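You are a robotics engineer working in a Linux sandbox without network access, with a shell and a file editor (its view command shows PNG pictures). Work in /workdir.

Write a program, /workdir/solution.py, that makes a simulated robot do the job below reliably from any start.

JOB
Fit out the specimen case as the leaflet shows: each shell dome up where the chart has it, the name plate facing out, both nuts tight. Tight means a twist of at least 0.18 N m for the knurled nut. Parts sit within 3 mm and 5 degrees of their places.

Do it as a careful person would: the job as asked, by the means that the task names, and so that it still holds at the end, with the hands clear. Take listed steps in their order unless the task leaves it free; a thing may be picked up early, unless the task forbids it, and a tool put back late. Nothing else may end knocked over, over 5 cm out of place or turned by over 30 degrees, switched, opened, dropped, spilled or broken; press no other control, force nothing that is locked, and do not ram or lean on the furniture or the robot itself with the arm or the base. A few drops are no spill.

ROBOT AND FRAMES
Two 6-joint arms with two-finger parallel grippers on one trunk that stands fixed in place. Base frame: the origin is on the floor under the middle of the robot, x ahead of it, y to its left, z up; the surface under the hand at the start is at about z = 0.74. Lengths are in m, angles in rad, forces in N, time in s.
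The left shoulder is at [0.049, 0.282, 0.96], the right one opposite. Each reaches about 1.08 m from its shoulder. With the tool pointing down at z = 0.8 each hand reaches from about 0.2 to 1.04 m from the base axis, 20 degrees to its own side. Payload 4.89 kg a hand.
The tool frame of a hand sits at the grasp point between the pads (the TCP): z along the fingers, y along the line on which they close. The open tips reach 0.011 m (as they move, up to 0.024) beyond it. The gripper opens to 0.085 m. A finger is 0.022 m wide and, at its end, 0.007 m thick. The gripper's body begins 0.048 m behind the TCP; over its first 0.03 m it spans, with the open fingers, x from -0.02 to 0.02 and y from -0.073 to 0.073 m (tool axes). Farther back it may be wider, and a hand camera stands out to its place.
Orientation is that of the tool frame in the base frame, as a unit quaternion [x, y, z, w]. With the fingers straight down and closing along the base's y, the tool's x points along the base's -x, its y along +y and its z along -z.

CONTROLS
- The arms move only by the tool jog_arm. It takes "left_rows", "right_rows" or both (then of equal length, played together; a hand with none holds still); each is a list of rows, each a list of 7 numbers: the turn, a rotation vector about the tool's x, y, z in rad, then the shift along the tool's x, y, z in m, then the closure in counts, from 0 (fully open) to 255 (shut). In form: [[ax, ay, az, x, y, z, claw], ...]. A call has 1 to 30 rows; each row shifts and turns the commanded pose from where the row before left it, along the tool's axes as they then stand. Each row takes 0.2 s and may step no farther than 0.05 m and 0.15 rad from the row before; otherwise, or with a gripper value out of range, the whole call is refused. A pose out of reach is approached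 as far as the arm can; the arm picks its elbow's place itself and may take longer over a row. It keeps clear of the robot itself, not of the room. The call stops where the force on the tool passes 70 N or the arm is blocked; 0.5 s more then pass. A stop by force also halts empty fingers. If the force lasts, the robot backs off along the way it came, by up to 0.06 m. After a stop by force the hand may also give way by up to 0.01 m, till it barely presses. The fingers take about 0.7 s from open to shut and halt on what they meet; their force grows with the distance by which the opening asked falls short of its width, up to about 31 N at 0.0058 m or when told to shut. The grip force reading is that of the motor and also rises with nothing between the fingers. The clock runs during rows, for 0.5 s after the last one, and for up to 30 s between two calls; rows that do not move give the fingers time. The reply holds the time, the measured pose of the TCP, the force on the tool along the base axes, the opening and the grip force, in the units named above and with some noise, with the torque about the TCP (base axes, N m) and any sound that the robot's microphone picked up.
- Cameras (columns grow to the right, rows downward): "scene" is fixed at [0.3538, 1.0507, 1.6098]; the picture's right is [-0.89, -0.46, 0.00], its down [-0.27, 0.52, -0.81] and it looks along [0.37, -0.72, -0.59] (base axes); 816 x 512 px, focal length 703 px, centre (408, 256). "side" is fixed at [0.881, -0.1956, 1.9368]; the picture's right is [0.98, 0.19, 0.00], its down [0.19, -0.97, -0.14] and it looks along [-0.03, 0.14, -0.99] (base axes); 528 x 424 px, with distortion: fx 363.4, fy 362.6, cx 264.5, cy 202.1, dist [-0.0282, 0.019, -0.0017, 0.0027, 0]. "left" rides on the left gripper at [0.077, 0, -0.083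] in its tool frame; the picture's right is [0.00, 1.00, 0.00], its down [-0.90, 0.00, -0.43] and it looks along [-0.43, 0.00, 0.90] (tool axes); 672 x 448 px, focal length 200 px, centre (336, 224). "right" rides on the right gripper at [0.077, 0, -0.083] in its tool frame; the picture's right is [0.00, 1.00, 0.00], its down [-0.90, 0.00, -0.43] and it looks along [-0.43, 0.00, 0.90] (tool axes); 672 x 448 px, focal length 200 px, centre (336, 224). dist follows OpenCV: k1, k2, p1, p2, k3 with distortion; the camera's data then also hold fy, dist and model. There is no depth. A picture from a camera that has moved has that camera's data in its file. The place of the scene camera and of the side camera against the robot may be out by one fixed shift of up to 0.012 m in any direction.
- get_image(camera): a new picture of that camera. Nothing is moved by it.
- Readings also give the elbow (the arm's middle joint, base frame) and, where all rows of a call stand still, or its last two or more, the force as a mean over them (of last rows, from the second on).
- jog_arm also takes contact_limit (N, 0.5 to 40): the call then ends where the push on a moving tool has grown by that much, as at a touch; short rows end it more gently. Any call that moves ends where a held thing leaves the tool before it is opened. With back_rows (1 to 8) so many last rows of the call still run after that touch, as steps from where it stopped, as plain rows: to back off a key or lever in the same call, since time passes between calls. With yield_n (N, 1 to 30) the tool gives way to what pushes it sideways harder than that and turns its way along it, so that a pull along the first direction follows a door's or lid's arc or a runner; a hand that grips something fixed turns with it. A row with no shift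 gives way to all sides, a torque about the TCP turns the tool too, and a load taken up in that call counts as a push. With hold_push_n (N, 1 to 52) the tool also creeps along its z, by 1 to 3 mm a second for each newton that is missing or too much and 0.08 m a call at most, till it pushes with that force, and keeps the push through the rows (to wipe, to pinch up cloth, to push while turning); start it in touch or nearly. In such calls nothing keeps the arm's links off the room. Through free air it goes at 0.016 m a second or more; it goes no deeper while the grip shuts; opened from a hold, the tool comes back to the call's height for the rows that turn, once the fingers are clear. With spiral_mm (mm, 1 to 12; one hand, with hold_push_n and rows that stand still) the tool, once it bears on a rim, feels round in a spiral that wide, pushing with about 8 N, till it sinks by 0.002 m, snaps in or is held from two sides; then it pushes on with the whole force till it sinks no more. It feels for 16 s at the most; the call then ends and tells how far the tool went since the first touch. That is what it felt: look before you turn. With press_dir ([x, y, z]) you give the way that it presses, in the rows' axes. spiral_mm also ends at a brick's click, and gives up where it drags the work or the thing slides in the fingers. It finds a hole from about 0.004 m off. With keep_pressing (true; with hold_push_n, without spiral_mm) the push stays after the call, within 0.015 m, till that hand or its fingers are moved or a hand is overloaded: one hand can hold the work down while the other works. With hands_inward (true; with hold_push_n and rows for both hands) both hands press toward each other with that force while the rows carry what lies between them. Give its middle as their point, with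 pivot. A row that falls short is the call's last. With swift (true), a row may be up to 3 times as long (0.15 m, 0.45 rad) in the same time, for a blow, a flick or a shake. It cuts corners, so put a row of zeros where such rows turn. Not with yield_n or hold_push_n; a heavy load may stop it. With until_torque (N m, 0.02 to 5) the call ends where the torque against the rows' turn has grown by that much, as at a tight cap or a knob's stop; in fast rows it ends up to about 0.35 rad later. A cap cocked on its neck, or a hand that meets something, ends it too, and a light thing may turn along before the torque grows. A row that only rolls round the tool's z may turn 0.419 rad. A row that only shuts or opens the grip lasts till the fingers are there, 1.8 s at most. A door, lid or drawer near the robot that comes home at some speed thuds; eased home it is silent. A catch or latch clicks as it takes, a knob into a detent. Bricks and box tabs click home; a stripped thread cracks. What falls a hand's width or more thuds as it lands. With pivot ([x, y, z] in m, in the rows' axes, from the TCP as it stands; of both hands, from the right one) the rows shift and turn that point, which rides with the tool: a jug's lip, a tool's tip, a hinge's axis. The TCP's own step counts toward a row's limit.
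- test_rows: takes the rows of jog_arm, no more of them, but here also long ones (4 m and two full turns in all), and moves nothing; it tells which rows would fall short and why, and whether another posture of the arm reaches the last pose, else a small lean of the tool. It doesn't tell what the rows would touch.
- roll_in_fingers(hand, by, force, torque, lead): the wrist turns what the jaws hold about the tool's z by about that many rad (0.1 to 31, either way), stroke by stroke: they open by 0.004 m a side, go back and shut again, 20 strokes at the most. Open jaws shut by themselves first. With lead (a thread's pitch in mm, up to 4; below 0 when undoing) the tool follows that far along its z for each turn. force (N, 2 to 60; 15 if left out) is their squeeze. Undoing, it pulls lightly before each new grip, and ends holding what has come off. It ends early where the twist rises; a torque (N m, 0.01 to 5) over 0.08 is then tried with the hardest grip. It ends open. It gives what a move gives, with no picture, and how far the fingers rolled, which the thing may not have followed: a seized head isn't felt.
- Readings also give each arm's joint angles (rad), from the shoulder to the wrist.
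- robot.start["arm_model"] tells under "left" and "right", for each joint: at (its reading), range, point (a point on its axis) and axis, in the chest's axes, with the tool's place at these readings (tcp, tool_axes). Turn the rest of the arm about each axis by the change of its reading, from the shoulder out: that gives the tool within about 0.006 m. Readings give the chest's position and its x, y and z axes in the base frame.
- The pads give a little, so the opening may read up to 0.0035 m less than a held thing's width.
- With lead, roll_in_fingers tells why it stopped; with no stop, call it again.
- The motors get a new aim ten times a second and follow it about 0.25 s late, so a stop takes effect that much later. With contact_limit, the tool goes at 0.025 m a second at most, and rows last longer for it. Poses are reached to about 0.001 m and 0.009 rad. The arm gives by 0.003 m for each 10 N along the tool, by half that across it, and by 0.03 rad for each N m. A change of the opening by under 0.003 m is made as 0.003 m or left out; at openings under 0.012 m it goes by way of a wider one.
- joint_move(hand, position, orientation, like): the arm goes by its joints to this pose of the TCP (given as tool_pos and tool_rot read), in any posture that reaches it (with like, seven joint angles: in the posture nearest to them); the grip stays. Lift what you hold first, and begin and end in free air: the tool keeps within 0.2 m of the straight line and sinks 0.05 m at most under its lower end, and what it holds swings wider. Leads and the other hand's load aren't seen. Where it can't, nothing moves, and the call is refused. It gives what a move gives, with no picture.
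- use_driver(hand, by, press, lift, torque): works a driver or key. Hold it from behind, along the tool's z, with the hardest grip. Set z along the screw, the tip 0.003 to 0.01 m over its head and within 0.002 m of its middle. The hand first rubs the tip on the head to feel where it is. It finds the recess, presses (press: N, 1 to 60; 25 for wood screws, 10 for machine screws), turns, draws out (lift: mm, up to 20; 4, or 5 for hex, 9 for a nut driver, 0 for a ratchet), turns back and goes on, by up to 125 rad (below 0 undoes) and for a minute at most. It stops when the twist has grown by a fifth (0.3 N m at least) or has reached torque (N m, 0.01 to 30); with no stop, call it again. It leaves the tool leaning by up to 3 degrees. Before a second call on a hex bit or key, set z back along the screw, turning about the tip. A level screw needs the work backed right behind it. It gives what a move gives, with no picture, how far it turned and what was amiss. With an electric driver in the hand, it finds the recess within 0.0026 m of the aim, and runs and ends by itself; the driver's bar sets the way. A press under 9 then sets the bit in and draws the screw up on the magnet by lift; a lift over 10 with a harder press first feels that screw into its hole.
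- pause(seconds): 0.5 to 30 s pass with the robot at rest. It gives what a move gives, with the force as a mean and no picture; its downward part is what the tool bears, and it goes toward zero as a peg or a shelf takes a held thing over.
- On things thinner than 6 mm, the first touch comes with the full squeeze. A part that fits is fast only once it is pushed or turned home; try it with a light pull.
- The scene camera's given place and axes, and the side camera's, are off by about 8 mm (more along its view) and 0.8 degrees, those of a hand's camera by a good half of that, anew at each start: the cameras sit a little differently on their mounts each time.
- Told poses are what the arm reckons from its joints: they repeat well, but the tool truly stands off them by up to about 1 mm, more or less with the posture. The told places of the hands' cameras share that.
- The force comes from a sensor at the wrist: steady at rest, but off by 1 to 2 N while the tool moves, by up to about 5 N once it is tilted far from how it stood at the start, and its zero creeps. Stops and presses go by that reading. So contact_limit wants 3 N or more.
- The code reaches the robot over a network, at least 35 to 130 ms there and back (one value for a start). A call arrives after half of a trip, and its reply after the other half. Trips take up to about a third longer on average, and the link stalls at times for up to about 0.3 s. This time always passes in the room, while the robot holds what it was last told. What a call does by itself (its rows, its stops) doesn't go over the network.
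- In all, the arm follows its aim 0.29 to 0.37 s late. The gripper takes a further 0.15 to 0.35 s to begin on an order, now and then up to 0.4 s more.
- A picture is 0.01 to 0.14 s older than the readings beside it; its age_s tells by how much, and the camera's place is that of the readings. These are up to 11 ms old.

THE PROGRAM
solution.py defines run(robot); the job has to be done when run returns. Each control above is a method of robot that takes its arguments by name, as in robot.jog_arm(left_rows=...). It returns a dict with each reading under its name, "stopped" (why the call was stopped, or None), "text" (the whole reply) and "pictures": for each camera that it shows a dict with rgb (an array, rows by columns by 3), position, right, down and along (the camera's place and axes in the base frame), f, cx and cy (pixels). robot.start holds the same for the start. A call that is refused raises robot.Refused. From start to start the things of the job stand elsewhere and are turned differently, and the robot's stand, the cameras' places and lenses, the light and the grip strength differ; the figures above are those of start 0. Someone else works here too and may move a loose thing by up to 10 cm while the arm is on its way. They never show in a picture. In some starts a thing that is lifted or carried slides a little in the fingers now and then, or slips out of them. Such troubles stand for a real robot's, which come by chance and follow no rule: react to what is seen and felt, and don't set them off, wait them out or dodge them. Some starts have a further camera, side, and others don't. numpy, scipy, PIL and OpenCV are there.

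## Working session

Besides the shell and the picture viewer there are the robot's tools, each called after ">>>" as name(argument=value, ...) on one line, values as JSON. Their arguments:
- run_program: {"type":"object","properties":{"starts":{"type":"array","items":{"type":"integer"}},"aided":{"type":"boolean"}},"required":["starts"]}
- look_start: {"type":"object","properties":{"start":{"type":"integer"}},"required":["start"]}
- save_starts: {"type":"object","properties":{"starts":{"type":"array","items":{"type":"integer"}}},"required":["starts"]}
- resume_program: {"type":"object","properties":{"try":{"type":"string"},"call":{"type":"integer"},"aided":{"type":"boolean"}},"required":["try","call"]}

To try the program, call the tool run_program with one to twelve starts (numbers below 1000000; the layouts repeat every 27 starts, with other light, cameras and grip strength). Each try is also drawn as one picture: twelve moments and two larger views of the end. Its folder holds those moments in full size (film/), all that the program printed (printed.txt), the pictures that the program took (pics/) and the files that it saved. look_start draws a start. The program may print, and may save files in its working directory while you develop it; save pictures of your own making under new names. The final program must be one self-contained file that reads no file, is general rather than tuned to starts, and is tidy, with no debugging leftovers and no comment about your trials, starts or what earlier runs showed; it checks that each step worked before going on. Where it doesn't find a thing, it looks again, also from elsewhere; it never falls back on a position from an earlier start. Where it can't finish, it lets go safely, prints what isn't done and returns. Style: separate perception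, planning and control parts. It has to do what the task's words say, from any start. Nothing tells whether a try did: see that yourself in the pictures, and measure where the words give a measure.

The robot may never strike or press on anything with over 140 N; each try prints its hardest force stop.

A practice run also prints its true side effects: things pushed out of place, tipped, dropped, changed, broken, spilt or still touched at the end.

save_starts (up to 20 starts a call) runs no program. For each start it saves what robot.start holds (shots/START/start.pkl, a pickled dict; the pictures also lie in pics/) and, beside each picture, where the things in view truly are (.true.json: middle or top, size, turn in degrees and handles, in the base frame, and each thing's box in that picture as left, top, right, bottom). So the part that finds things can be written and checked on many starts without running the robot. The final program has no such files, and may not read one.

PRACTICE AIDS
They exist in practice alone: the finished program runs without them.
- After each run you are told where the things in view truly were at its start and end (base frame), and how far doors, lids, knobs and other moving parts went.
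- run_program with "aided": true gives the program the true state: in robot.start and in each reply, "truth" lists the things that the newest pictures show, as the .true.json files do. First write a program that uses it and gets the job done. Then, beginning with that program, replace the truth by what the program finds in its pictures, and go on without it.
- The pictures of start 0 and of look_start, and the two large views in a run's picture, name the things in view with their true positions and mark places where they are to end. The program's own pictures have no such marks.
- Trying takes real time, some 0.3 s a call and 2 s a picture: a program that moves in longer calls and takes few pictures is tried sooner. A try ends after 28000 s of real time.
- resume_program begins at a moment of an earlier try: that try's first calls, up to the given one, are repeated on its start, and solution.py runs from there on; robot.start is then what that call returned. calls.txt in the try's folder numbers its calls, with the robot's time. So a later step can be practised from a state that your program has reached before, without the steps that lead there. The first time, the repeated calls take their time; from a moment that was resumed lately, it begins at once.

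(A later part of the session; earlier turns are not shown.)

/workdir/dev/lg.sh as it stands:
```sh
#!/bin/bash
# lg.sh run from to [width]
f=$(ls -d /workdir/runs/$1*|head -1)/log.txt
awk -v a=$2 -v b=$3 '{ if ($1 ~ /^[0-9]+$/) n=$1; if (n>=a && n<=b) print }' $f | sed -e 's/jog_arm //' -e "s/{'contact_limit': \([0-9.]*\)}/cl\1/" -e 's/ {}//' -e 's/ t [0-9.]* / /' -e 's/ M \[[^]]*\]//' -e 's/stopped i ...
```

```bash
cd /workdir/dev; python3 check.py 044; grep -n "^[0-9]* .*force on the tool passed\|70 N\|passed" ../runs/044_start273/log.txt | cut -c1-330; ./lg.sh 044_start273 140 215 170 | grep -v get_image | grep -v "gap 0.08"; ./lg.sh 044_start273 386 470 170 | grep "#" | head -40
```

```text
272 scal 1.4 paua 0.4/-1 muss 0.4/0 cock 1.4 urch 0.4 cowr 0.8/-1 snaiT 2.2 snai 0.7 star 1.4
273 scal 1.9 paua 0.5/1 muss 0.6/0 cock 1.4 urch 0.7 cowr 0.7/0 snaiT 2.0 snai 1.3 star 2.4
274 scal 0.6 paua 1.4/2 muss 2.4/1 cock 0.7 urch 1.5 cowr 0.8/2 snaiT 1.2 snai 1.5 star 2.2
275 name plate 380.0 tilt 0! scal 1.5 paua 174.5/14! tilt16 muss 0.8/0 cock 1.5 urch 1.5 cowr 1.3/0 snaiT 1.2 snai 0.8 star 1.5
276 scal 0.9 paua 0.2/0 muss 0.7/0 cock 1.4 urch 0.7 cowr 0.8/-2 snaiT 0.7 snai 0.4 star 1.2
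277 scal 2.2 paua 0.6/1 muss 0.7/0 cock 1.1 urch 1.9 cowr 0.7/-1 snaiT 1.0 snai 2.5 star 2.2
278 scal 1.0 paua 0.5/1 muss 0.8/1 cock 0.7 urch 0.4 cowr 0.4/3 snaiT 0.9 snai 0.5 star 2.2
279 scal 0.5 paua 0.9/1 muss 1.6/0 cock 1.2 urch 0.0 cowr 1.6/1 snaiT 1.8 snai 1.4 star 3.0
280 scal 2.2 paua 0.4/-1 muss 1.4/1 cock 1.5 urch 0.5 cowr 0.2/1 snaiT 1.2 snai 0.3 star 1.8
281 scal 0.6 paua 0.3/-3 muss 0.6/1 cock 0.2 urch 0.3 cowr 0.5/0 snaiT 1.1 snai 1.6 star 2.8
282 scal 1.3 paua 0.7/0 muss 1.4/0 cock 0.5 urch 1.0 cowr 1.2/0 snaiT 0.6 snai 1.9 star 2.4
283 scal 0.9 paua 1.5/0 muss 1.3/1 cock 1.0 urch 1.4 cowr 1.7/1 snaiT 2.1 snai 2.0 star 2.7
214:157 jog_arm right 1 {} t 329.2 [0.8159, -0.2583, 0.7772] [0.692, 0.717, -0.067, -0.052] F [-1.5, 0.3, 1.2] M [-0.01, -0.12, 0.05] gap 0.0 32.6 stopped in row 1 (right hand): the force on the tool passed its limit at 70 N (the readings are from after the stop); the commanded pose is now the measured one | right joints allow a
215:158 jog_arm right 1 {} t 330.1 [0.8162, -0.258, 0.7772] [0.692, 0.717, -0.067, -0.052] F [-1.3, 0.1, 0.1] M [0.01, -0.17, 0.04] gap 0.0 33.1 None | right joints allow a turn about the tool's z of: [1.396, -4.538] stops so far: 1, the hardest at 70 N
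216:159 jog_arm right 1 {} t 331.3 [0.8165, -0.2581, 0.7791] [0.692, 0.717, -0.067, -0.052] F [-1.0, 0.3, 3.0] M [-0.03, -0.11, 0.05] gap 0.0079 0.1 None | right joints allow a turn about the tool's z of: [1.396, -4.538] stops so far: 1, the hardest at 70 N
218:160 jog_arm left 2 {} t 332.4 [0.5606, 0.5006, 0.9798] [0.002, 1.0, 0.002, 0.001] F [-0.5, 0.4, 1.4] M [-0.07, -0.08, 0.02] gap 0.0847 0.1 None | left joints allow a turn about the tool's z of: [2.618, -3.491] stops so far: 1, the hardest at 70 N
219:161 jog_arm right 2 {} t 333.5 [0.8217, -0.2575, 0.8294] [0.692, 0.717, -0.067, -0.052] F [-1.3, 0.0, -0.3] M [0.03, -0.17, 0.02] gap 0.0079 0.2 None | right joints allow a turn about the tool's z of: [1.396, -4.538] stops so far: 1, the hardest at 70 N
221:162 jog_arm right 15 {} t 338.0 [0.7889, -0.107, 0.8555] [-0.001, 1.0, -0.004, 0.001] F [-1.0, -0.6, -0.1] M [0.09, -0.15, 0.0] gap 0.0847 0.0 None | right joints allow a turn about the tool's z of: [2.793, -3.142] stops so far: 1, the hardest at 70 N
224:164 jog_arm right 6 {} t 340.0 [0.8751, -0.2021, 0.8559] [0.0, 1.0, 0.001, -0.001] F [-1.4, 0.2, -1.0] M [-0.02, -0.2, 0.01] gap 0.0847 0.1 None | right joints allow a turn about the tool's z of: [2.967, -3.142] stops so far: 1, the hardest at 70 N
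226:166 jog_arm right 5 {} t 341.8 [0.8744, -0.1117, 0.8306] [-0.001, 1.0, 0.0, 0.0] F [-1.0, -0.5, -0.3] M [0.07, -0.16, -0.01] gap 0.0847 0.0 None | right joints allow a turn about the tool's z of: [2.793, -3.142] stops so far: 1, the hardest at 70 N
228:168 jog_arm right 7 {} t 343.9 [0.875, -0.2915, 0.8316] [-0.001, 1.0, 0.001, 0.0] F [-1.2, 0.3, -0.6] M [-0.02, -0.17, 0.0] gap 0.0847 0.0 None | right joints allow a turn about the tool's z of: [2.967, -2.967] stops so far: 1, the hardest at 70 N
230:170 jog_arm right 5 {} t 345.7 [0.8045, -0.2023, 0.8314] [-0.001, 1.0, 0.0, 0.001] F [-0.6, 0.1, -0.4] M [-0.01, -0.1, 0.01] gap 0.0847 0.1 None | right joints allow a turn about the tool's z of: [2.793, -3.142] stops so far: 1, the hardest at 70 N
233:172 jog_arm right 13 {} t 357.9 [0.8259, -0.2584, 0.8265] [0.68, 0.733, -0.001, -0.007] F [-1.5, 0.0, -0.1] M [0.01, -0.21, 0.02] gap 0.0376 0.1 None | right joints allow a turn about the tool's z of: [1.396, -4.538] stops so far: 1, the hardest at 70 N
234:173 jog_arm right 23 {'contact_limit': 3} t 362.8 [0.8255, -0.2584, 0.7792] [0.679, 0.734, -0.001, -0.007] F [-1.3, -0.4, 0.4] M [0.06, -0.09, 0.01] gap 0.0376 0.3 stopped in row 22 (right hand): the force on the tool changed by as much as was asked; the commanded pose now lies on the row's line, as far along as the tool got
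236:174 jog_arm right 5 {} t 365.4 [0.82, -0.1789, 0.8268] [0.679, 0.734, -0.001, -0.007] F [-0.8, 0.1, 0.7] M [0.0, -0.12, 0.01] gap 0.0376 0.0 None | right joints allow a turn about the tool's z of: [1.396, -4.538] stops so far: 1, the hardest at 70 N
237:175 jog_arm right 23 {'contact_limit': 3} t 368.7 [0.8195, -0.1792, 0.8002] [0.679, 0.734, -0.001, -0.007] F [-1.0, 0.2, 0.8] M [-0.01, -0.12, 0.01] gap 0.0376 0.5 stopped in row 13 (right hand): the force on the tool changed by as much as was asked; the commanded pose now lies on the row's line, as far along as the tool got
239:176 jog_arm right 3 {} t 370.8 [0.8177, -0.1564, 0.8271] [0.679, 0.734, -0.001, -0.007] F [-1.4, -0.4, -0.5] M [0.09, -0.21, 0.02] gap 0.0376 0.0 None | right joints allow a turn about the tool's z of: [1.396, -4.712] stops so far: 1, the hardest at 70 N
240:177 jog_arm right 23 {'contact_limit': 3} t 374.1 [0.8174, -0.1563, 0.8005] [0.679, 0.734, -0.002, -0.007] F [-0.4, 0.4, -0.3] M [-0.07, -0.04, 0.02] gap 0.0376 0.4 stopped in row 13 (right hand): the force on the tool changed by as much as was asked; the commanded pose now lies on the row's line, as far along as the tool go
243:178 jog_arm right 14 {} t 378.4 [0.8205, -0.2006, 0.8324] [-0.042, 0.999, 0.001, 0.001] F [-0.3, -0.2, -0.3] M [0.03, -0.05, 0.0] gap 0.0244 0.1 None | right joints allow a turn about the tool's z of: [2.967, -2.967] stops so far: 1, the hardest at 70 N
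244:179 jog_arm right 26 {'contact_limit': 4} t 384.1 [0.8206, -0.2009, 0.7768] [-0.037, 0.999, 0.001, 0.0] F [-0.6, -0.2, 0.1] M [0.05, -0.05, 0.04] gap 0.0244 0.1 stopped in row 26 (right hand): the force on the tool changed by as much as was asked; the commanded pose now lies on the row's line, as far along as the tool got | 
245:180 jog_arm right 7 {'hold_push_n': 5} t 386.2 [0.8395, -0.1997, 0.7769] [-0.037, 0.999, 0.001, 0.0] F [-4.4, -0.1, 6.3] M [-0.03, -0.14, -0.01] gap 0.0244 0.3 None | right joints allow a turn about the tool's z of: [2.967, -2.967] stops so far: 1, the hardest at 70 N
247:181 jog_arm left 2 {} t 387.2 [0.5604, 0.5008, 0.9799] [0.002, 1.0, 0.001, 0.002] F [-1.2, 0.1, 0.8] M [-0.03, -0.2, 0.03] gap 0.0847 0.0 None | left joints allow a turn about the tool's z of: [2.618, -3.491] stops so far: 1, the hardest at 70 N
248:182 jog_arm right 2 {} t 388.3 [0.84, -0.1992, 0.8271] [-0.037, 0.999, 0.001, 0.001] F [-1.4, -0.2, -0.6] M [0.06, -0.19, -0.01] gap 0.0244 0.2 None | right joints allow a turn about the tool's z of: [2.967, -2.967] stops so far: 1, the hardest at 70 N
250:183 jog_arm right 5 {} t 390.0 [0.79, -0.1065, 0.856] [0.0, 1.0, -0.001, -0.001] F [-0.8, -0.6, -1.1] M [0.09, -0.12, 0.01] gap 0.0851 0.1 None | right joints allow a turn about the tool's z of: [2.793, -3.142] stops so far: 1, the hardest at 70 N
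253:185 jog_arm right 6 {} t 392.0 [0.9041, -0.2009, 0.8557] [0.001, 1.0, -0.001, -0.001] F [-0.4, 0.5, -0.7] M [-0.07, -0.02, 0.01] gap 0.0851 0.0 None | right joints allow a turn about the tool's z of: [2.967, -3.142] stops so far: 1, the hardest at 70 N
255:187 jog_arm right 5 {} t 394.6 [0.905, -0.1108, 0.8315] [0.0, 1.0, -0.001, -0.001] F [-0.6, -0.3, -1.0] M [0.05, -0.09, 0.0] gap 0.0851 0.1 None | right joints allow a turn about the tool's z of: [2.793, -3.142] stops so far: 1, the hardest at 70 N
257:189 jog_arm right 7 {} t 397.7 [0.9046, -0.2903, 0.8317] [0.0, 1.0, -0.001, -0.001] F [-0.7, 0.4, 0.3] M [-0.06, -0.1, 0.03] gap 0.0851 0.0 None | right joints allow a turn about the tool's z of: [2.967, -2.967] stops so far: 1, the hardest at 70 N
259:191 jog_arm right 5 {} t 399.5 [0.8349, -0.2004, 0.8319] [0.0, 1.0, -0.001, 0.0] F [-0.7, 0.0, -0.5] M [0.03, -0.11, 0.0] gap 0.0851 0.1 None | right joints allow a turn about the tool's z of: [2.793, -3.142] stops so far: 1, the hardest at 70 N
262:193 jog_arm right 13 {} t 411.4 [0.8372, -0.177, 0.8267] [0.677, 0.736, 0.001, 0.0] F [-1.1, 0.4, -0.6] M [-0.05, -0.15, 0.0] gap 0.0376 0.0 None | right joints allow a turn about the tool's z of: [1.396, -4.538] stops so far: 1, the hardest at 70 N
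263:194 jog_arm right 23 {'contact_limit': 3} t 416.7 [0.8372, -0.1768, 0.7712] [0.677, 0.736, 0.001, 0.0] F [-0.9, 0.3, -0.3] M [-0.03, -0.14, 0.0] gap 0.0376 0.1 None | right joints allow a turn about the tool's z of: [1.396, -4.538] stops so far: 1, the hardest at 70 N
265:195 jog_arm right 1 {} t 417.5 [0.8371, -0.177, 0.7721] [0.677, 0.736, 0.001, 0.0] F [-1.1, -0.2, -0.3] M [0.03, -0.16, -0.01] gap 0.0376 0.1 None | right joints allow a turn about the tool's z of: [1.396, -4.538] stops so far: 1, the hardest at 70 N
266:196 jog_arm right 1 {} t 419.0 [0.8371, -0.177, 0.7721] [0.677, 0.736, 0.001, 0.0] F [-1.0, -0.2, -0.3] M [0.04, -0.13, -0.01] gap 0.026 40.6 None | right joints allow a turn about the tool's z of: [1.396, -4.538] stops so far: 1, the hardest at 70 N
267:197 jog_arm right 28 {} t 425.3 [0.7164, -0.0353, 0.8591] [0.098, 0.938, 0.332, 0.036] F [-0.2, -0.8, -0.7] M [0.19, -0.08, 0.0] gap 0.026 41.0 None | right joints allow a turn about the tool's z of: [2.618, -3.491] stops so far: 1, the hardest at 70 N
268:198 jog_arm right 4 {} t 426.8 [0.6971, -0.0128, 0.8646] [0.001, 0.924, 0.383, 0.0] F [0.0, -0.5, -0.2] M [0.09, 0.01, 0.02] gap 0.026 40.5 None | right joints allow a turn about the tool's z of: [2.793, -3.142] stops so far: 1, the hardest at 70 N
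269:199 jog_arm left 15 {} t 431.4 [0.7364, 0.0438, 0.8906] [0.004, 0.925, -0.381, -0.002] F [-1.1, 2.1, 2.1] M [-0.02, -0.14, 0.11] gap 0.0172 0.0 None | left joints allow a turn about the tool's z of: [3.142, -2.793] stops so far: 1, the hardest at 70 N
270:200 jog_arm left 10 {'contact_limit': 4.0} t 434.1 [0.7383, 0.0159, 0.8621] [0.003, 0.925, -0.381, -0.001] F [-1.1, 1.8, 2.5] M [0.04, -0.17, 0.1] gap 0.0172 0.1 None | left joints allow a turn about the tool's z of: [3.142, -2.793] stops so far: 1, the hardest at 70 N
271:201 jog_arm left 1 {} t 435.4 [0.7382, 0.0157, 0.8622] [0.003, 0.924, -0.382, -0.002] F [-1.2, 1.1, 3.1] M [-0.05, -0.13, 0.11] gap 0.0048 38.0 None | left joints allow a turn about the tool's z of: [3.142, -2.793] stops so far: 1, the hardest at 70 N
272:202 jog_arm right 1 {} t 436.5 [0.6973, -0.0123, 0.8642] [0.001, 0.924, 0.382, 0.0] F [-0.3, -1.1, -0.4] M [0.19, -0.03, -0.02] gap 0.0356 0.1 None | right joints allow a turn about the tool's z of: [2.793, -3.142] stops so far: 1, the hardest at 70 N
273:203 jog_arm right 1 {} t 437.4 [0.6968, -0.0414, 0.8924] [0.002, 0.924, 0.383, 0.001] F [-0.2, -0.2, 0.0] M [0.05, -0.01, -0.01] gap 0.0356 0.1 None | right joints allow a turn about the tool's z of: [2.793, -3.142] stops so far: 1, the hardest at 70 N
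274:204 jog_arm right 15 {} t 441.7 [0.5604, -0.4998, 0.9807] [-0.001, 1.0, 0.002, -0.001] F [-0.9, 0.4, -0.6] M [-0.04, -0.12, 0.01] gap 0.0847 0.0 None | right joints allow a turn about the tool's z of: [3.491, -2.618] stops so far: 1, the hardest at 70 N
275:205 jog_arm left 12 {} t 444.8 [0.7301, -0.0297, 0.8365] [-0.006, 1.0, 0.002, 0.002] F [-0.3, -0.4, 1.5] M [0.05, -0.05, 0.04] gap 0.0048 37.8 None | left joints allow a turn about the tool's z of: [3.491, -2.618] stops so far: 1, the hardest at 70 N
276:206 jog_arm left 3 {'contact_limit': 8} t 446.1 [0.7302, -0.03, 0.8216] [-0.006, 1.0, 0.002, 0.002] F [-1.0, -0.4, 1.7] M [0.04, -0.15, 0.03] gap 0.0048 38.2 None | left joints allow a turn about the tool's z of: [3.491, -2.618] stops so far: 1, the hardest at 70 N
281:208 jog_arm left 13 {'contact_limit': 6} t 448.4 [0.7305, -0.0302, 0.8097] [-0.006, 1.0, 0.001, -0.001] F [-0.3, 0.2, 1.6] M [-0.04, -0.06, 0.03] gap 0.0048 38.3 stopped in row 8 (left hand): the force on the tool changed by as much as was asked; the commanded pose now lies on the row's line, as far along as the tool got | l
282:209 jog_arm left 3 {} t 449.7 [0.7314, -0.039, 0.8137] [-0.006, 1.0, 0.001, -0.001] F [-1.2, 0.1, 1.3] M [-0.03, -0.16, 0.02] gap 0.0048 38.6 None | left joints allow a turn about the tool's z of: [3.491, -2.618] stops so far: 1, the hardest at 70 N
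287:211 jog_arm left 1 {} t 450.7 [0.7314, -0.039, 0.8137] [-0.011, 1.0, 0.001, -0.001] F [-0.9, -0.2, 1.0] M [0.02, -0.13, 0.01] gap 0.0048 38.0 None | left joints allow a turn about the tool's z of: [3.491, -2.618] stops so far: 1, the hardest at 70 N
292:213 jog_arm left 2 {} t 451.9 [0.7312, -0.0389, 0.8086] [-0.011, 1.0, 0.001, -0.001] F [-0.8, -0.6, 1.2] M [0.04, -0.16, 0.01] gap 0.0048 38.4 None | left joints allow a turn about the tool's z of: [3.491, -2.618] stops so far: 1, the hardest at 70 N
293:214 jog_arm left 28 {} t 458.1 [0.7303, -0.0386, 0.8058] [-0.009, 1.0, 0.003, 0.003] F [1.4, 0.7, 1.4] M [0.05, -0.17, -0.06] gap 0.0048 38.3 None | left joints allow a turn about the tool's z of: [3.491, -2.443] stops so far: 1, the hardest at 70 N
294:215 jog_arm left 13 {} t 461.4 [0.7314, -0.0401, 0.8044] [-0.011, 1.0, 0.002, 0.0] F [0.2, -1.9, 1.3] M [-0.05, -0.13, 0.06] gap 0.0048 37.8 None | left joints allow a turn about the tool's z of: [3.491, -2.443] stops so far: 1, the hardest at 70 N
295:216 jog_arm left 8 {'contact_limit': 8} t 463.9 [0.7308, -0.0395, 0.7798] [-0.011, 1.0, 0.003, 0.0] F [-0.9, -0.3, 2.2] M [0.0, -0.07, 0.06] gap 0.0048 37.8 stopped in row 8 (left hand): the force on the tool changed by as much as was asked; the commanded pose now lies on the row's line, as far along as the tool got | left j
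297:217 jog_arm left 1 {} t 465.2 [0.7307, -0.0395, 0.7797] [-0.011, 1.0, 0.003, 0.0] F [-1.0, -0.2, 1.6] M [0.02, -0.16, 0.04] gap 0.0161 0.2 None | left joints allow a turn about the tool's z of: [3.491, -2.443] stops so far: 1, the hardest at 70 N
298:218 jog_arm left 2 {} t 466.3 [0.7309, -0.0395, 0.8195] [-0.011, 1.0, 0.003, 0.0] F [-0.6, -0.1, 1.1] M [0.0, -0.11, 0.0] gap 0.0161 0.0 None | left joints allow a turn about the tool's z of: [3.491, -2.443] stops so far: 1, the hardest at 70 N
300:219 jog_arm left 17 {} t 470.4 [0.5592, 0.4995, 0.9809] [0.0, 1.0, 0.0, 0.001] F [-0.3, -0.5, 1.4] M [0.07, -0.08, 0.02] gap 0.0851 0.0 None | left joints allow a turn about the tool's z of: [2.618, -3.491] stops so far: 1, the hardest at 70 N
301:220 jog_arm right 14 {} t 473.9 [0.9654, -0.3938, 0.8322] [0.688, 0.725, -0.001, -0.003] F [-1.7, 0.3, -0.6] M [-0.05, -0.22, 0.0] gap 0.0847 0.1 None | right joints allow a turn about the tool's z of: [1.571, -4.363] stops so far: 1, the hardest at 70 N
304:222 jog_arm right 3 {} t 476.5 [0.9649, -0.3654, 0.8031] [0.691, 0.723, -0.001, -0.003] F [-0.5, -0.1, -1.0] M [0.03, -0.08, 0.01] gap 0.018 0.0 None | right joints allow a turn about the tool's z of: [1.571, -4.363] stops so far: 1, the hardest at 70 N
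< truncated lines 66-334 >
...0.09, -0.01] gap 0.0381 0.1 stopped in row 14 (right hand): the force on the tool changed by as much as was asked; the commanded pose now lies on the row's line, as far along as the tool got |
843:566 jog_arm right 1 {} t 1311.0 [0.7037, -0.3823, 0.7636] [-0.001, 1.0, 0.001, 0.001] F [-0.5, -0.2, -1.2] M [0.02, -0.06, 0.0] gap 0.0381 0.0 None | right joints allow a turn about the tool's z of: [3.142, -2.793] stops so far: 1, the hardest at 70 N
844:567 jog_arm right 1 {} t 1312.3 [0.7038, -0.3825, 0.7639] [-0.001, 1.0, 0.001, 0.001] F [-0.6, 0.0, -1.3] M [-0.01, -0.07, 0.01] gap 0.0255 40.9 None | right joints allow a turn about the tool's z of: [3.142, -2.793] stops so far: 1, the hardest at 70 N
846:568 jog_arm right 26 {} t 1318.2 [0.7214, -0.1829, 0.8348] [-0.001, 1.0, 0.0, -0.002] F [-0.9, -0.3, -1.5] M [0.04, -0.11, 0.01] gap 0.0255 40.8 None | right joints allow a turn about the tool's z of: [2.793, -3.142] stops so far: 1, the hardest at 70 N
849:570 jog_arm right 1 {} t 1319.2 [0.7213, -0.1831, 0.8237] [-0.001, 1.0, 0.0, -0.003] F [-0.3, -0.1, -1.5] M [0.0, -0.03, 0.01] gap 0.0255 41.7 None | right joints allow a turn about the tool's z of: [2.793, -3.142] stops so far: 1, the hardest at 70 N
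850:571 jog_arm right 16 {'contact_limit': 3} t 1322.8 [0.7211, -0.1831, 0.8121] [0.0, 1.0, 0.0, -0.003] F [-0.7, 0.2, -1.2] M [-0.07, -0.09, -0.01] gap 0.0255 40.9 stopped in row 15 (right hand): the force on the tool changed by as much as was asked; the commanded pose now lies on the row's line, as far along as the tool got | 
852:572 roll_in_fingers right 0 {'hand': 'right', 'by': 31, 'lead': 1.0, 'torque': 0.28} t 1388.2 [0.7198, -0.1827, 0.8101] [0.939, 0.345, 0.0, 0.003] F [-1.4, -0.1, -1.0] M [0.01, -0.2, -0.01] gap 0.0381 0.0 None | stops so far: 1, the hardest at 70 N fingers rolled: 18.151 strokes: 7
853:573 roll_in_fingers right 0 {'hand': 'right', 'by': 31, 'lead': 1.0, 'torque': 0.28} t 1451.8 [0.7192, -0.1832, 0.8084] [0.939, 0.344, -0.002, -0.004] F [-1.1, -0.2, -1.1] M [0.02, -0.13, -0.01] gap 0.0381 0.1 None | stops so far: 1, the hardest at 70 N fingers rolled: 15.708 strokes: 6
854:574 roll_in_fingers right 0 {'hand': 'right', 'by': 31, 'lead': 1.0, 'torque': 0.28} t 1487.6 [0.7192, -0.183, 0.8076] [-0.318, 0.948, -0.001, -0.004] F [-1.2, -0.1, -1.2] M [0.02, -0.18, 0.0] gap 0.0381 0.1 the twist at the wrist rose to the torque asked for | stops so far: 1, the hardest at 70 N fingers rolled: 3.979 strok
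855:575 jog_arm right 14 {} t 1491.1 [0.7192, -0.1829, 0.8077] [-0.001, 1.0, 0.001, -0.004] F [-1.2, 0.1, -1.2] M [-0.02, -0.15, 0.0] gap 0.0381 0.2 None | right joints allow a turn about the tool's z of: [2.793, -3.142] stops so far: 1, the hardest at 70 N
856:576 jog_arm right 1 {} t 1492.0 [0.7195, -0.183, 0.8326] [-0.001, 1.0, 0.001, -0.004] F [-0.9, 0.7, -1.3] M [-0.11, -0.12, -0.02] gap 0.0381 0.2 None | right joints allow a turn about the tool's z of: [2.793, -3.142] stops so far: 1, the hardest at 70 N
857:577 jog_arm right 1 {} t 1493.3 [0.7195, -0.183, 0.8328] [0.004, 1.0, 0.001, -0.004] F [-1.3, 0.8, -1.2] M [-0.12, -0.16, -0.01] gap 0.0147 0.1 None | right joints allow a turn about the tool's z of: [2.793, -3.142] stops so far: 1, the hardest at 70 N
858:578 jog_arm right 7 {'contact_limit': 3} t 1495.2 [0.7192, -0.1831, 0.8222] [0.004, 1.0, 0.001, -0.004] F [-1.4, 0.2, -0.5] M [-0.02, -0.19, 0.0] gap 0.0152 0.0 stopped in row 7 (right hand): the force on the tool changed by as much as was asked; the commanded pose now lies on the row's line, as far along as the tool got | r
859:579 jog_arm right 1 {} t 1496.1 [0.7193, -0.1832, 0.8521] [-0.002, 1.0, 0.003, 0.001] F [-1.0, 0.4, -1.0] M [-0.07, -0.11, 0.0] gap 0.0152 0.0 None | right joints allow a turn about the tool's z of: [2.793, -3.142] stops so far: 1, the hardest at 70 N
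862:580 jog_arm right 7 {} t 1499.2 [0.792, -0.009, 0.8848] [-0.002, 1.0, 0.001, -0.001] F [-1.4, -0.2, -0.5] M [0.0, -0.18, 0.0] gap 0.0847 0.1 None | right joints allow a turn about the tool's z of: [2.618, -3.316] stops so far: 1, the hardest at 70 N
865:582 jog_arm right 5 {} t 1501.6 [0.7101, -0.0091, 0.8361] [-0.01, 0.994, 0.002, 0.105] F [-0.6, -0.6, -1.0] M [0.09, -0.13, 0.0] gap 0.0396 0.0 None | right joints allow a turn about the tool's z of: [2.618, -3.316] stops so far: 1, the hardest at 70 N
866:583 jog_arm right 11 {'contact_limit': 4.0} t 1504.5 [0.7107, -0.0091, 0.8105] [-0.01, 0.995, 0.002, 0.104] F [-1.1, -0.4, -1.4] M [0.06, -0.19, -0.01] gap 0.0396 0.0 None | right joints allow a turn about the tool's z of: [2.618, -3.316] stops so far: 1, the hardest at 70 N
867:584 jog_arm right 1 {} t 1506.0 [0.7107, -0.0088, 0.8106] [-0.01, 0.995, 0.003, 0.104] F [-0.8, 1.1, -1.0] M [0.09, -0.27, 0.04] gap 0.0229 40.7 None | right joints allow a turn about the tool's z of: [2.618, -3.316] stops so far: 1, the hardest at 70 N
868:585 jog_arm right 28 {'contact_limit': 15} t 1512.2 [0.8462, -0.0027, 0.8103] [0.0, 0.995, 0.002, 0.104] F [-5.0, -1.4, -1.2] M [0.01, -0.08, -0.04] gap 0.0229 41.2 None | right joints allow a turn about the tool's z of: [2.618, -3.316] stops so far: 1, the hardest at 70 N
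869:586 jog_arm right 13 {'contact_limit': 15} t 1515.6 [0.9112, 0.0006, 0.8103] [0.007, 0.995, 0.0, 0.103] F [-4.5, -0.5, -0.8] M [-0.01, -0.06, -0.05] gap 0.0229 41.2 None | right joints allow a turn about the tool's z of: [2.618, -3.316] stops so far: 1, the hardest at 70 N
870:587 jog_arm right 1 {} t 1516.9 [0.9122, 0.0007, 0.8115] [0.002, 0.994, 0.002, 0.106] F [-1.3, -0.2, -1.3] M [0.02, -0.22, -0.02] gap 0.04 0.2 None | right joints allow a turn about the tool's z of: [2.618, -3.316] stops so far: 1, the hardest at 70 N
871:588 jog_arm right 1 {} t 1517.8 [0.9123, 0.0008, 0.8419] [0.002, 0.994, 0.002, 0.106] F [-0.2, 0.2, -1.2] M [-0.04, -0.06, -0.04] gap 0.04 0.1 None | right joints allow a turn about the tool's z of: [2.618, -3.316] stops so far: 1, the hardest at 70 N
873:589 jog_arm right 18 {} t 1522.9 [0.5612, -0.5003, 0.9793] [-0.002, 1.0, 0.0, 0.001] F [-1.0, 0.5, -0.9] M [-0.06, -0.14, 0.0] gap 0.0847 0.1 None | right joints allow a turn about the tool's z of: [3.491, -2.618] stops so far: 1, the hardest at 70 N
140 right 23 [0.8101,-0.1678,0.8371] [0.303,0.953,0.0,0.002] F [-0.6,-0.7,-0.8] gap 0.0 33.1 STOP 15 held thing left the tool; the commanded pose is now the measured one 
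   #! short divider 3: the right hand was STOP 15 held thing left the tool; the commanded pose is now the measured one
142 right 1 [0.8102,-0.1678,0.8372] [0.303,0.953,0.0,0.001] F [-1.2,-0.7,-0.5] gap 0.0 33.2
143 right 2 [0.8099,-0.168,0.8671] [0.303,0.953,0.0,0.001] F [-0.3,-0.9,-0.2] gap 0.0 33.0
   # DONE fail143
   # refit case False (713.0 -7.1 739.9 yaw -88.99) 0.86 307 moved 0.81
   # fallen 1 0.83 (811.7 -201.7 757.4 yaw -88.08) tilt [-19.15  -0.86  -0.14] from (796.3 -158.0 804.2 yaw -35.28)
154 right 15 [0.8258,-0.2569,0.8306] [0.693,0.716,-0.067,-0.051] F [-1.4,0.3,-0.2] gap 0.0381 0.2
155 right 23 cl3 [0.8167,-0.2581,0.7763] [0.692,0.717,-0.067,-0.051] F [-1.4,0.1,0.0] gap 0.0381 0.0
   # edges 0.00
156 right 1 [0.8167,-0.258,0.7764] [0.692,0.717,-0.067,-0.051] F [-1.3,0.2,-0.1] gap 0.0381 0.0
157 right 1 [0.8159,-0.2583,0.7772] [0.692,0.717,-0.067,-0.052] F [-1.5,0.3,1.2] gap 0.0 32.6 STOP 1 force on the tool passed its limit at 70 N (the readings are from aft
158 right 1 [0.8162,-0.258,0.7772] [0.692,0.717,-0.067,-0.052] F [-1.3,0.1,0.1] gap 0.0 33.1
159 right 1 [0.8165,-0.2581,0.7791] [0.692,0.717,-0.067,-0.052] F [-1.0,0.3,3.0] gap 0.0079 0.1
   #! short divider 3: the right hand missed its grip
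161 right 2 [0.8217,-0.2575,0.8294] [0.692,0.717,-0.067,-0.052] F [-1.3,0.0,-0.3] gap 0.0079 0.2
   # DONE fail161
   # refit case False (712.9 -7.2 740.0 yaw -89.01) 0.87 302 moved 0.14
   # fallen 1 0.93 (820.8 -201.3 753.4 yaw -85.73) tilt [-1.27  0.4   0.  ] from (798.0 -202.2 757.3 yaw -88.08)
172 right 13 [0.8259,-0.2584,0.8265] [0.68,0.733,-0.001,-0.007] F [-1.5,0.0,-0.1] gap 0.0376 0.1
173 right 23 cl3 [0.8255,-0.2584,0.7792] [0.679,0.734,-0.001,-0.007] F [-1.3,-0.4,0.4] gap 0.0376 0.3 TOUCH 22
   # edges 8.78
174 right 5 [0.82,-0.1789,0.8268] [0.679,0.734,-0.001,-0.007] F [-0.8,0.1,0.7] gap 0.0376 0.0
175 right 23 cl3 [0.8195,-0.1792,0.8002] [0.679,0.734,-0.001,-0.007] F [-1.0,0.2,0.8] gap 0.0376 0.5 TOUCH 13
   # edges 29.23
176 right 3 [0.8177,-0.1564,0.8271] [0.679,0.734,-0.001,-0.007] F [-1.4,-0.4,-0.5] gap 0.0376 0.0
177 right 23 cl3 [0.8174,-0.1563,0.8005] [0.679,0.734,-0.002,-0.007] F [-0.4,0.4,-0.3] gap 0.0376 0.4 TOUCH 13
   # edges 29.37
   # drag (820.8 -201.3 776.9 yaw -175.73) [ 0. -0.  0.] [19.94  1.49  0.  ]
178 right 14 [0.8205,-0.2006,0.8324] [-0.042,0.999,0.001,0.001] F [-0.3,-0.2,-0.3] gap 0.0244 0.1
179 right 26 cl4 [0.8206,-0.2009,0.7768] [-0.037,0.999,0.001,0.0] F [-0.6,-0.2,0.1] gap 0.0244 0.1 TOUCH 26
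180 right 7 {'hold_push_n': 5} [0.8395,-0.1997,0.7769] [-0.037,0.999,0.001,0.0] F [-4.4,-0.1,6.3] gap 0.0244 0.3
   #! short divider 3: the fingers found no room beside a fallen part
182 right 2 [0.84,-0.1992,0.8271] [-0.037,0.999,0.001,0.001] F [-1.4,-0.2,-0.6] gap 0.0244 0.2
   # DONE fail182
   # refit case False (713.0 -7.0 740.0 yaw -89.02) 0.89 307 moved 0.21
   # fallen 1 0.95 (838.4 -200.3 753.5 yaw -85.43) tilt [ 0.13  0.13 -0.  ] from (827.7 -200.8 751.2 yaw -85.73)
193 right 13 [0.8372,-0.177,0.8267] [0.677,0.736,0.001,0.0] F [-1.1,0.4,-0.6] gap 0.0376 0.0
194 right 23 cl3 [0.8372,-0.1768,0.7712] [0.677,0.736,0.001,0.0] F [-0.9,0.3,-0.3] gap 0.0376 0.1
   # edges 0.00
195 right 1 [0.8371,-0.177,0.7721] [0.677,0.736,0.001,0.0] F [-1.1,-0.2,-0.3] gap 0.0376 0.1
196 right 1 [0.8371,-0.177,0.7721] [0.677,0.736,0.001,0.0] F [-1.0,-0.2,-0.3] gap 0.026 40.6
197 right 28 [0.7164,-0.0353,0.8591] [0.098,0.938,0.332,0.036] F [-0.2,-0.8,-0.7] gap 0.026 41.0
198 right 4 [0.6971,-0.0128,0.8646] [0.001,0.924,0.383,0.0] F [0.0,-0.5,-0.2] gap 0.026 40.5
199 left 15 [0.7364,0.0438,0.8906] [0.004,0.925,-0.381,-0.002] F [-1.1,2.1,2.1] gap 0.0172 0.0
200 left 10 cl4.0 [0.7383,0.0159,0.8621] [0.003,0.925,-0.381,-0.001] F [-1.1,1.8,2.5] gap 0.0172 0.1
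201 left 1 [0.7382,0.0157,0.8622] [0.003,0.924,-0.382,-0.002] F [-1.2,1.1,3.1] gap 0.0048 38.0
202 right 1 [0.6973,-0.0123,0.8642] [0.001,0.924,0.382,0.0] F [-0.3,-1.1,-0.4] gap 0.0356 0.1
203 right 1 [0.6968,-0.0414,0.8924] [0.002,0.924,0.383,0.001] F [-0.2,-0.2,0.0] gap 0.0356 0.1
205 left 12 [0.7301,-0.0297,0.8365] [-0.006,1.0,0.002,0.002] F [-0.3,-0.4,1.5] gap 0.0048 37.8
206 left 3 cl8 [0.7302,-0.03,0.8216] [-0.006,1.0,0.002,0.002] F [-1.0,-0.4,1.7] gap 0.0048 38.2
   # refit case False (713.5 -7.2 740.0 yaw -89.02) 0.87 349 moved 0.55
   # strip (-0.0 -0.0 0.0 yaw -0.24) 1.00
   # part (-0.7 0.6 40.7 yaw -0.50) 0.94 108 grip (17.2 0.1 32.8 yaw -179.76) tilt [ 0.21 -0.28]
208 left 13 cl6 [0.7305,-0.0302,0.8097] [-0.006,1.0,0.001,-0.001] F [-0.3,0.2,1.6] gap 0.0048 38.3 TOUCH 8
209 left 3 [0.7314,-0.039,0.8137] [-0.006,1.0,0.001,-0.001] F [-1.2,0.1,1.3] gap 0.0048 38.6
   # refit case False (713.4 -7.2 740.1 yaw -89.07) 0.88 327 moved 0.07
   # strip (0.0 -0.0 -0.0 yaw 0.02) 0.88
   # part (0.4 0.5 34.0 yaw -0.46) 0.94 108 grip (17.1 0.1 31.7 yaw -179.78) tilt [ 0.02 -0.04]
211 left 1 [0.7314,-0.039,0.8137] [-0.011,1.0,0.001,-0.001] F [-0.9,-0.2,1.0] gap 0.0048 38.0
   # refit case False (713.5 -7.3 740.1 yaw -89.05) 0.87 328 moved 0.10
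   # strip (-0.0 0.0 0.0 yaw 0.02) 1.00
   # part (0.4 0.5 34.0 yaw 0.05) 0.94 108 grip (17.1 0.0 31.7 yaw -179.81) tilt [ 0.03 -0.05]
213 left 2 [0.7312,-0.0389,0.8086] [-0.011,1.0,0.001,-0.001] F [-0.8,-0.6,1.2] gap 0.0048 38.4
214 left 28 [0.7303,-0.0386,0.8058] [-0.009,1.0,0.003,0.003] F [1.4,0.7,1.4] gap 0.0048 38.3
215 left 13 [0.7314,-0.0401,0.8044] [-0.011,1.0,0.002,0.0] F [0.2,-1.9,1.3] gap 0.0048 37.8
   # sight fan scallop 0.02 (872.7 284.3 740.0 yaw -0.00) 0.13 in case (-287.9 165.3 0.0 yaw 88.74) TRUE (-194.0 331.5 0.0 yaw -80.26) tilt 0
   # sight fan scallop 0.11 (1039.4 189.3 740.0 yaw 0.00) 0.42 in case (-189.3 329.8 0.0 yaw 88.74) TRUE (-194.0 331.5 0.0 yaw -80.26) tilt 0
   #! placing the fan scallop: the fan scallop is not where it was
   # DONE fail392
   # found True fan scallop (1034.0 192.0 740.0 yaw 0.00)
   # sight fan scallop 0.02 (1041.0 195.2 740.0 yaw 0.00) 1.03 in case (-195.2 331.5 0.0 yaw 88.74) TRUE (-194.0 331.5 0.0 yaw -80.26) tilt 0
   # rake 20.14 (1060.3 185.0 766.2 yaw 152.09) (940.2 248.6 766.2 yaw 152.09)
   #! placing the fan scallop: the fingers met something behind the fan scallop
   # DONE fail416
   # sight fan scallop 0.02 (1041.0 195.1 740.0 yaw 0.00) 1.07 in case (-195.1 331.5 0.0 yaw 88.74) TRUE (-194.0 331.5 0.0 yaw -80.26) tilt 0
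   # rake 18.24 (1060.3 184.9 766.2 yaw 152.09) (940.1 248.5 766.2 yaw 152.09)
   #! placing the fan scallop: the fingers met something behind the fan scallop
   # DONE fail422
   # sight fan scallop 0.02 (1040.8 195.3 740.0 yaw 0.00) 1.10 in case (-195.3 331.3 0.0 yaw 88.74) TRUE (-194.0 331.5 0.0 yaw -80.26) tilt 0
   # rake 17.08 (1060.1 185.1 766.2 yaw 152.10) (939.9 248.7 766.2 yaw 152.10)
   #! placing the fan scallop: the fingers met something behind the fan scallop
   # DONE fail428
   # sight fan scallop 0.02 (1040.9 195.3 740.0 yaw 0.00) 1.06 in case (-195.3 331.5 0.0 yaw 88.74) TRUE (-194.0 331.5 0.0 yaw -80.26) tilt 0
   # rake 14.74 (1060.3 185.0 766.2 yaw 152.10) (940.1 248.7 766.2 yaw 152.10)
   #! placing the fan scallop: the fingers met something behind the fan scallop
   # DONE fail434
   # sight fan scallop 0.02 (1041.1 195.4 740.0 yaw 0.00) 1.06 in case (-195.3 331.7 0.0 yaw 88.74) TRUE (-194.0 331.5 0.0 yaw -80.26) tilt 0
   # rake 13.45 (1060.5 185.1 766.2 yaw 152.10) (940.3 248.8 766.2 yaw 152.10)
   #! placing the fan scallop: the fingers met something behind the fan scallop
   # DONE fail440
   # sight fan scallop 0.02 (1041.0 195.6 740.0 yaw 0.00) 1.02 in case (-195.6 331.5 0.0 yaw 88.74) TRUE (-194.0 331.5 0.0 yaw -80.26) tilt 0
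   # rake 9.27 (1060.3 185.4 766.2 yaw 152.12) (940.1 249.0 766.2 yaw 152.12)
   #! placing the fan scallop: the fingers met something behind the fan scallop
   # DONE fail446
   # sight fan scallop 0.02 (1040.8 195.3 740.0 yaw -0.00) 1.07 in case (-195.3 331.4 0.0 yaw 88.74) TRUE (-194.0 331.5 0.0 yaw -80.26) tilt 0
   # rake 8.22 (1060.2 185.1 766.2 yaw 152.10) (940.0 248.7 766.2 yaw 152.10)
   #! placing the fan scallop: the fingers met something behind the fan scallop
   # DONE fail452
   # sight fan scallop 0.02 (1040.8 195.2 740.0 yaw 0.00) 1.09 in case (-195.1 331.3 0.0 yaw 88.74) TRUE (-194.0 331.5 0.0 yaw -80.26) tilt 0
   # rake 4.44 (1060.1 184.9 766.2 yaw 152.09) (940.0 248.6 766.2 yaw 152.09)
   # sight fan scallop 0.02 (927.6 255.3 740.0 yaw -0.00) 1.03 in case (-257.7 219.5 0.0 yaw 88.74) TRUE (-257.4 219.9 0.0 yaw -84.26) tilt 0
   # down width 36.00 opening 48.00 room 6.00 high 0.48 yaw -0.00
   # gap 35.20
   # refit case False (713.9 -7.6 740.0 yaw -88.74) 0.91 216 moved 0.42
   # put 4.28 35.20
```

```bash
cd /workdir/dev; ./lg.sh 044_start275 180 215 200 | grep "#"; echo ...;  ./lg.sh 044_start275 385 445 200 | grep "#"
```

```text
   # down width 34.00 opening 46.00 room 6.00 high 0.63 yaw -38.32
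   # gap 33.20
   #! placing the young paua: the left hand was STOP 22 held thing left the tool; the commanded pose is now the measured one
   # DONE fail187
   # refit case False (716.9 -130.6 740.3 yaw 90.74) 0.93 130 moved 0.43
   # sight young paua 0.02 (815.8 -82.6 748.0 yaw 104.36) 1.07 in case (46.7 -99.6 8.0 yaw 13.62) TRUE (47.4 -97.8 -1.0 yaw -165.74) tilt 16
   # sight young paua 0.02 (816.1 -82.6 749.1 yaw 106.88) 1.38 in case (46.7 -99.9 9.1 yaw 16.14) TRUE (47.4 -97.8 -1.0 yaw -165.74) tilt 16
   # down width 34.00 opening 46.00 room 6.00 high 37.32 yaw -73.12
   #! placing the young paua: the fingers met something beside the young paua
   # DONE fail196
   # sight ribbed cockle 0.02 (646.7 166.0 740.0 yaw -0.00) 1.16 in case (297.5 66.3 0.0 yaw -90.74) TRUE (297.5 66.0 0.0 yaw -137.74) tilt 0
   # down width 33.00 opening 45.00 room 6.00 high -0.14 yaw -0.00
   # gap 32.40
   # refit case False (717.2 -130.7 740.0 yaw 90.67) 0.89 193 moved 0.37
   # put 3.78 32.40
   # refit case False (717.4 -130.6 739.9 yaw 90.72) 0.90 340 moved 0.19
   # sight ribbed cockle 0.02 (681.6 -65.7 748.0 yaw 0.00) 0.96 in case (65.4 35.0 8.0 yaw -90.72) TRUE (65.0 34.5 8.0 yaw 174.28) tilt 0
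   # DONE placing the ribbed cockle
   # sight sea urchin 0.02 (864.2 92.6 740.0 yaw -0.00) 0.67 in case (221.3 -149.6 0.0 yaw -90.72) TRUE (220.7 -150.4 0.0 yaw 28.28) tilt 0
...
   # refit case False (717.1 -130.6 739.7 yaw 90.49) 0.88 370 moved 0.44
   # sight rock mussel 0.02 (681.3 -131.6 748.0 yaw 91.88) 1.35 in case (-0.7 35.8 8.0 yaw 1.39) TRUE (-1.1 36.1 8.0 yaw 0.51) tilt 0
   # DONE placing the rock mussel
   # sight wedge clam 0.02 (965.4 280.7 740.0 yaw 104.14) 1.25 in case (409.1 -251.8 0.0 yaw 13.65) 
   # rake 4.76 (1000.2 275.3 765.5 yaw 171.25) (954.8 282.3 765.5 yaw 171.25)
   # sight wedge clam 0.02 (963.7 350.9 740.0 yaw 107.00) 0.30 in case (479.3 -250.7 0.0 yaw 16.51) 
   # sight wedge clam 0.11 (963.8 351.1 740.0 yaw 106.53) 1.14 in case (479.5 -250.8 0.0 yaw 16.03) 
   # sight wedge clam 0.02 (963.5 352.6 740.0 yaw 111.41) 1.24 in case (481.0 -250.5 0.0 yaw 20.91) 
   # down width 29.00 opening 41.00 room 6.00 high 0.81 yaw -68.59
   # gap 28.00
   # refit case False (716.0 -131.3 738.9 yaw 90.27) 0.80 102 moved 1.37
   # put 4.25 27.60
   # refit case False (716.6 -130.6 740.1 yaw 90.41) 0.86 169 moved 0.94
   # sight wedge clam 0.02 (752.2 -1.5 748.0 yaw 88.02) 1.37 in case (128.8 -36.6 8.0 yaw -2.39) 
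   # DONE placing the wedge clam
   # sight young paua 0.02 (786.9 -60.2 740.0 yaw 90.00) 0.00 in case (69.8 -70.9 0.0 yaw -0.41) TRUE (47.9 -97.8 -1.0 yaw -165.41) tilt 16
   # sight young paua 0.11 (851.7 -193.4 740.0 yaw 168.00) 0.00 in case (-63.8 -134.7 0.0 yaw 77.59) TRUE (47.9 -97.8 -1.0 yaw -165.41) tilt 16
   #! placing the young paua: the young paua is not where it was
   # DONE fail416
   # found True young paua (698.0 588.0 740.0 yaw 0.00)
   # sight young paua 0.02 (733.6 598.4 740.0 yaw 12.00) 0.00 in case (728.8 -22.2 0.0 yaw -78.41) TRUE (47.9 -97.8 -1.0 yaw -165.41) tilt 16
   # sight young paua 0.11 (800.5 540.1 740.0 yaw 29.21) 0.50 in case (670.1 -88.7 0.0 yaw -61.20) TRUE (47.9 -97.8 -1.0 yaw -165.41) tilt 16
   # sight young paua 0.02 (780.9 550.5 740.0 yaw 126.00) 0.00 in case (680.6 -69.2 0.0 yaw 35.59) TRUE (47.9 -97.8 -1.0 yaw -165.41) tilt 16
   # sight young paua 0.11 (748.1 608.9 740.0 yaw 122.42) 0.61 in case (739.2 -36.8 0.0 yaw 32.01) TRUE (47.9 -97.8 -1.0 yaw -165.41) tilt 16
   # sight young paua 0.02 (740.5 632.5 740.0 yaw 0.00) 0.00 in case (762.9 -29.4 0.0 yaw -90.41) TRUE (47.9 -97.8 -1.0 yaw -165.41) tilt 16
   # sight young paua 0.11 (879.4 562.3 740.0 yaw 46.47) 0.52 in case (691.7 -167.8 0.0 yaw -43.94) TRUE (47.9 -97.8 -1.0 yaw -165.41) tilt 16
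   # sight young paua 0.02 (906.6 602.7 740.0 yaw 162.00) 0.00 in case (731.9 -195.3 0.0 yaw 71.59) TRUE (47.9 -97.8 -1.0 yaw -165.41) tilt 16
   # sight young paua 0.11 (960.1 613.3 740.0 yaw 48.98) 0.62 in case (742.2 -248.8 0.0 yaw -41.42) TRUE (47.9 -97.8 -1.0 yaw -165.41) tilt 16
   #! placing the young paua: the young paua is not where it was
   # DONE fail444
```

```bash
cd /workdir/dev; wc -l src/*; ls ../runs/044_start275 | grep -v '^v0' | head -80
```

```text
    87 src/a_base.py
   188 src/b_things.py
   422 src/c_see.py
   246 src/d_shells.py
    89 src/d_tumbled.py
   436 src/e_plan.py
   146 src/f_ctl.py
   883 src/g_job.py
    95 src/z_debug.py
  2592 total
calls.txt
film
film.png
final.json
log.txt
pics
printed.txt
solution.py
state_case.pkl
state_fail187.pkl
state_fail196.pkl
state_fail267.pkl
state_fail416.pkl
state_fail444.pkl
state_fail466.pkl
state_fail494.pkl
state_fail522.pkl
state_fail550.pkl
state_fail578.pkl
state_fail602.pkl
state_left_camera.pkl
state_long_divider.pkl
state_placing_the_cushion_star.pkl
state_placing_the_fan_scallop.pkl
state_placing_the_ribbed_cockle.pkl
state_placing_the_rock_mussel.pkl
state_placing_the_sea_urchin.pkl
state_placing_the_spotted_cowrie.pkl
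state_placing_the_turban_snail.pkl
state_placing_the_violet_snail.pkl
state_placing_the_wedge_clam.pkl
state_right_camera.pkl
state_search_for_the_nuts.pkl
state_search_for_the_shells.pkl
state_short_divider_1.pkl
state_short_divider_2.pkl
state_short_divider_3.pkl
state_short_divider_4.pkl
state_survey.pkl
```

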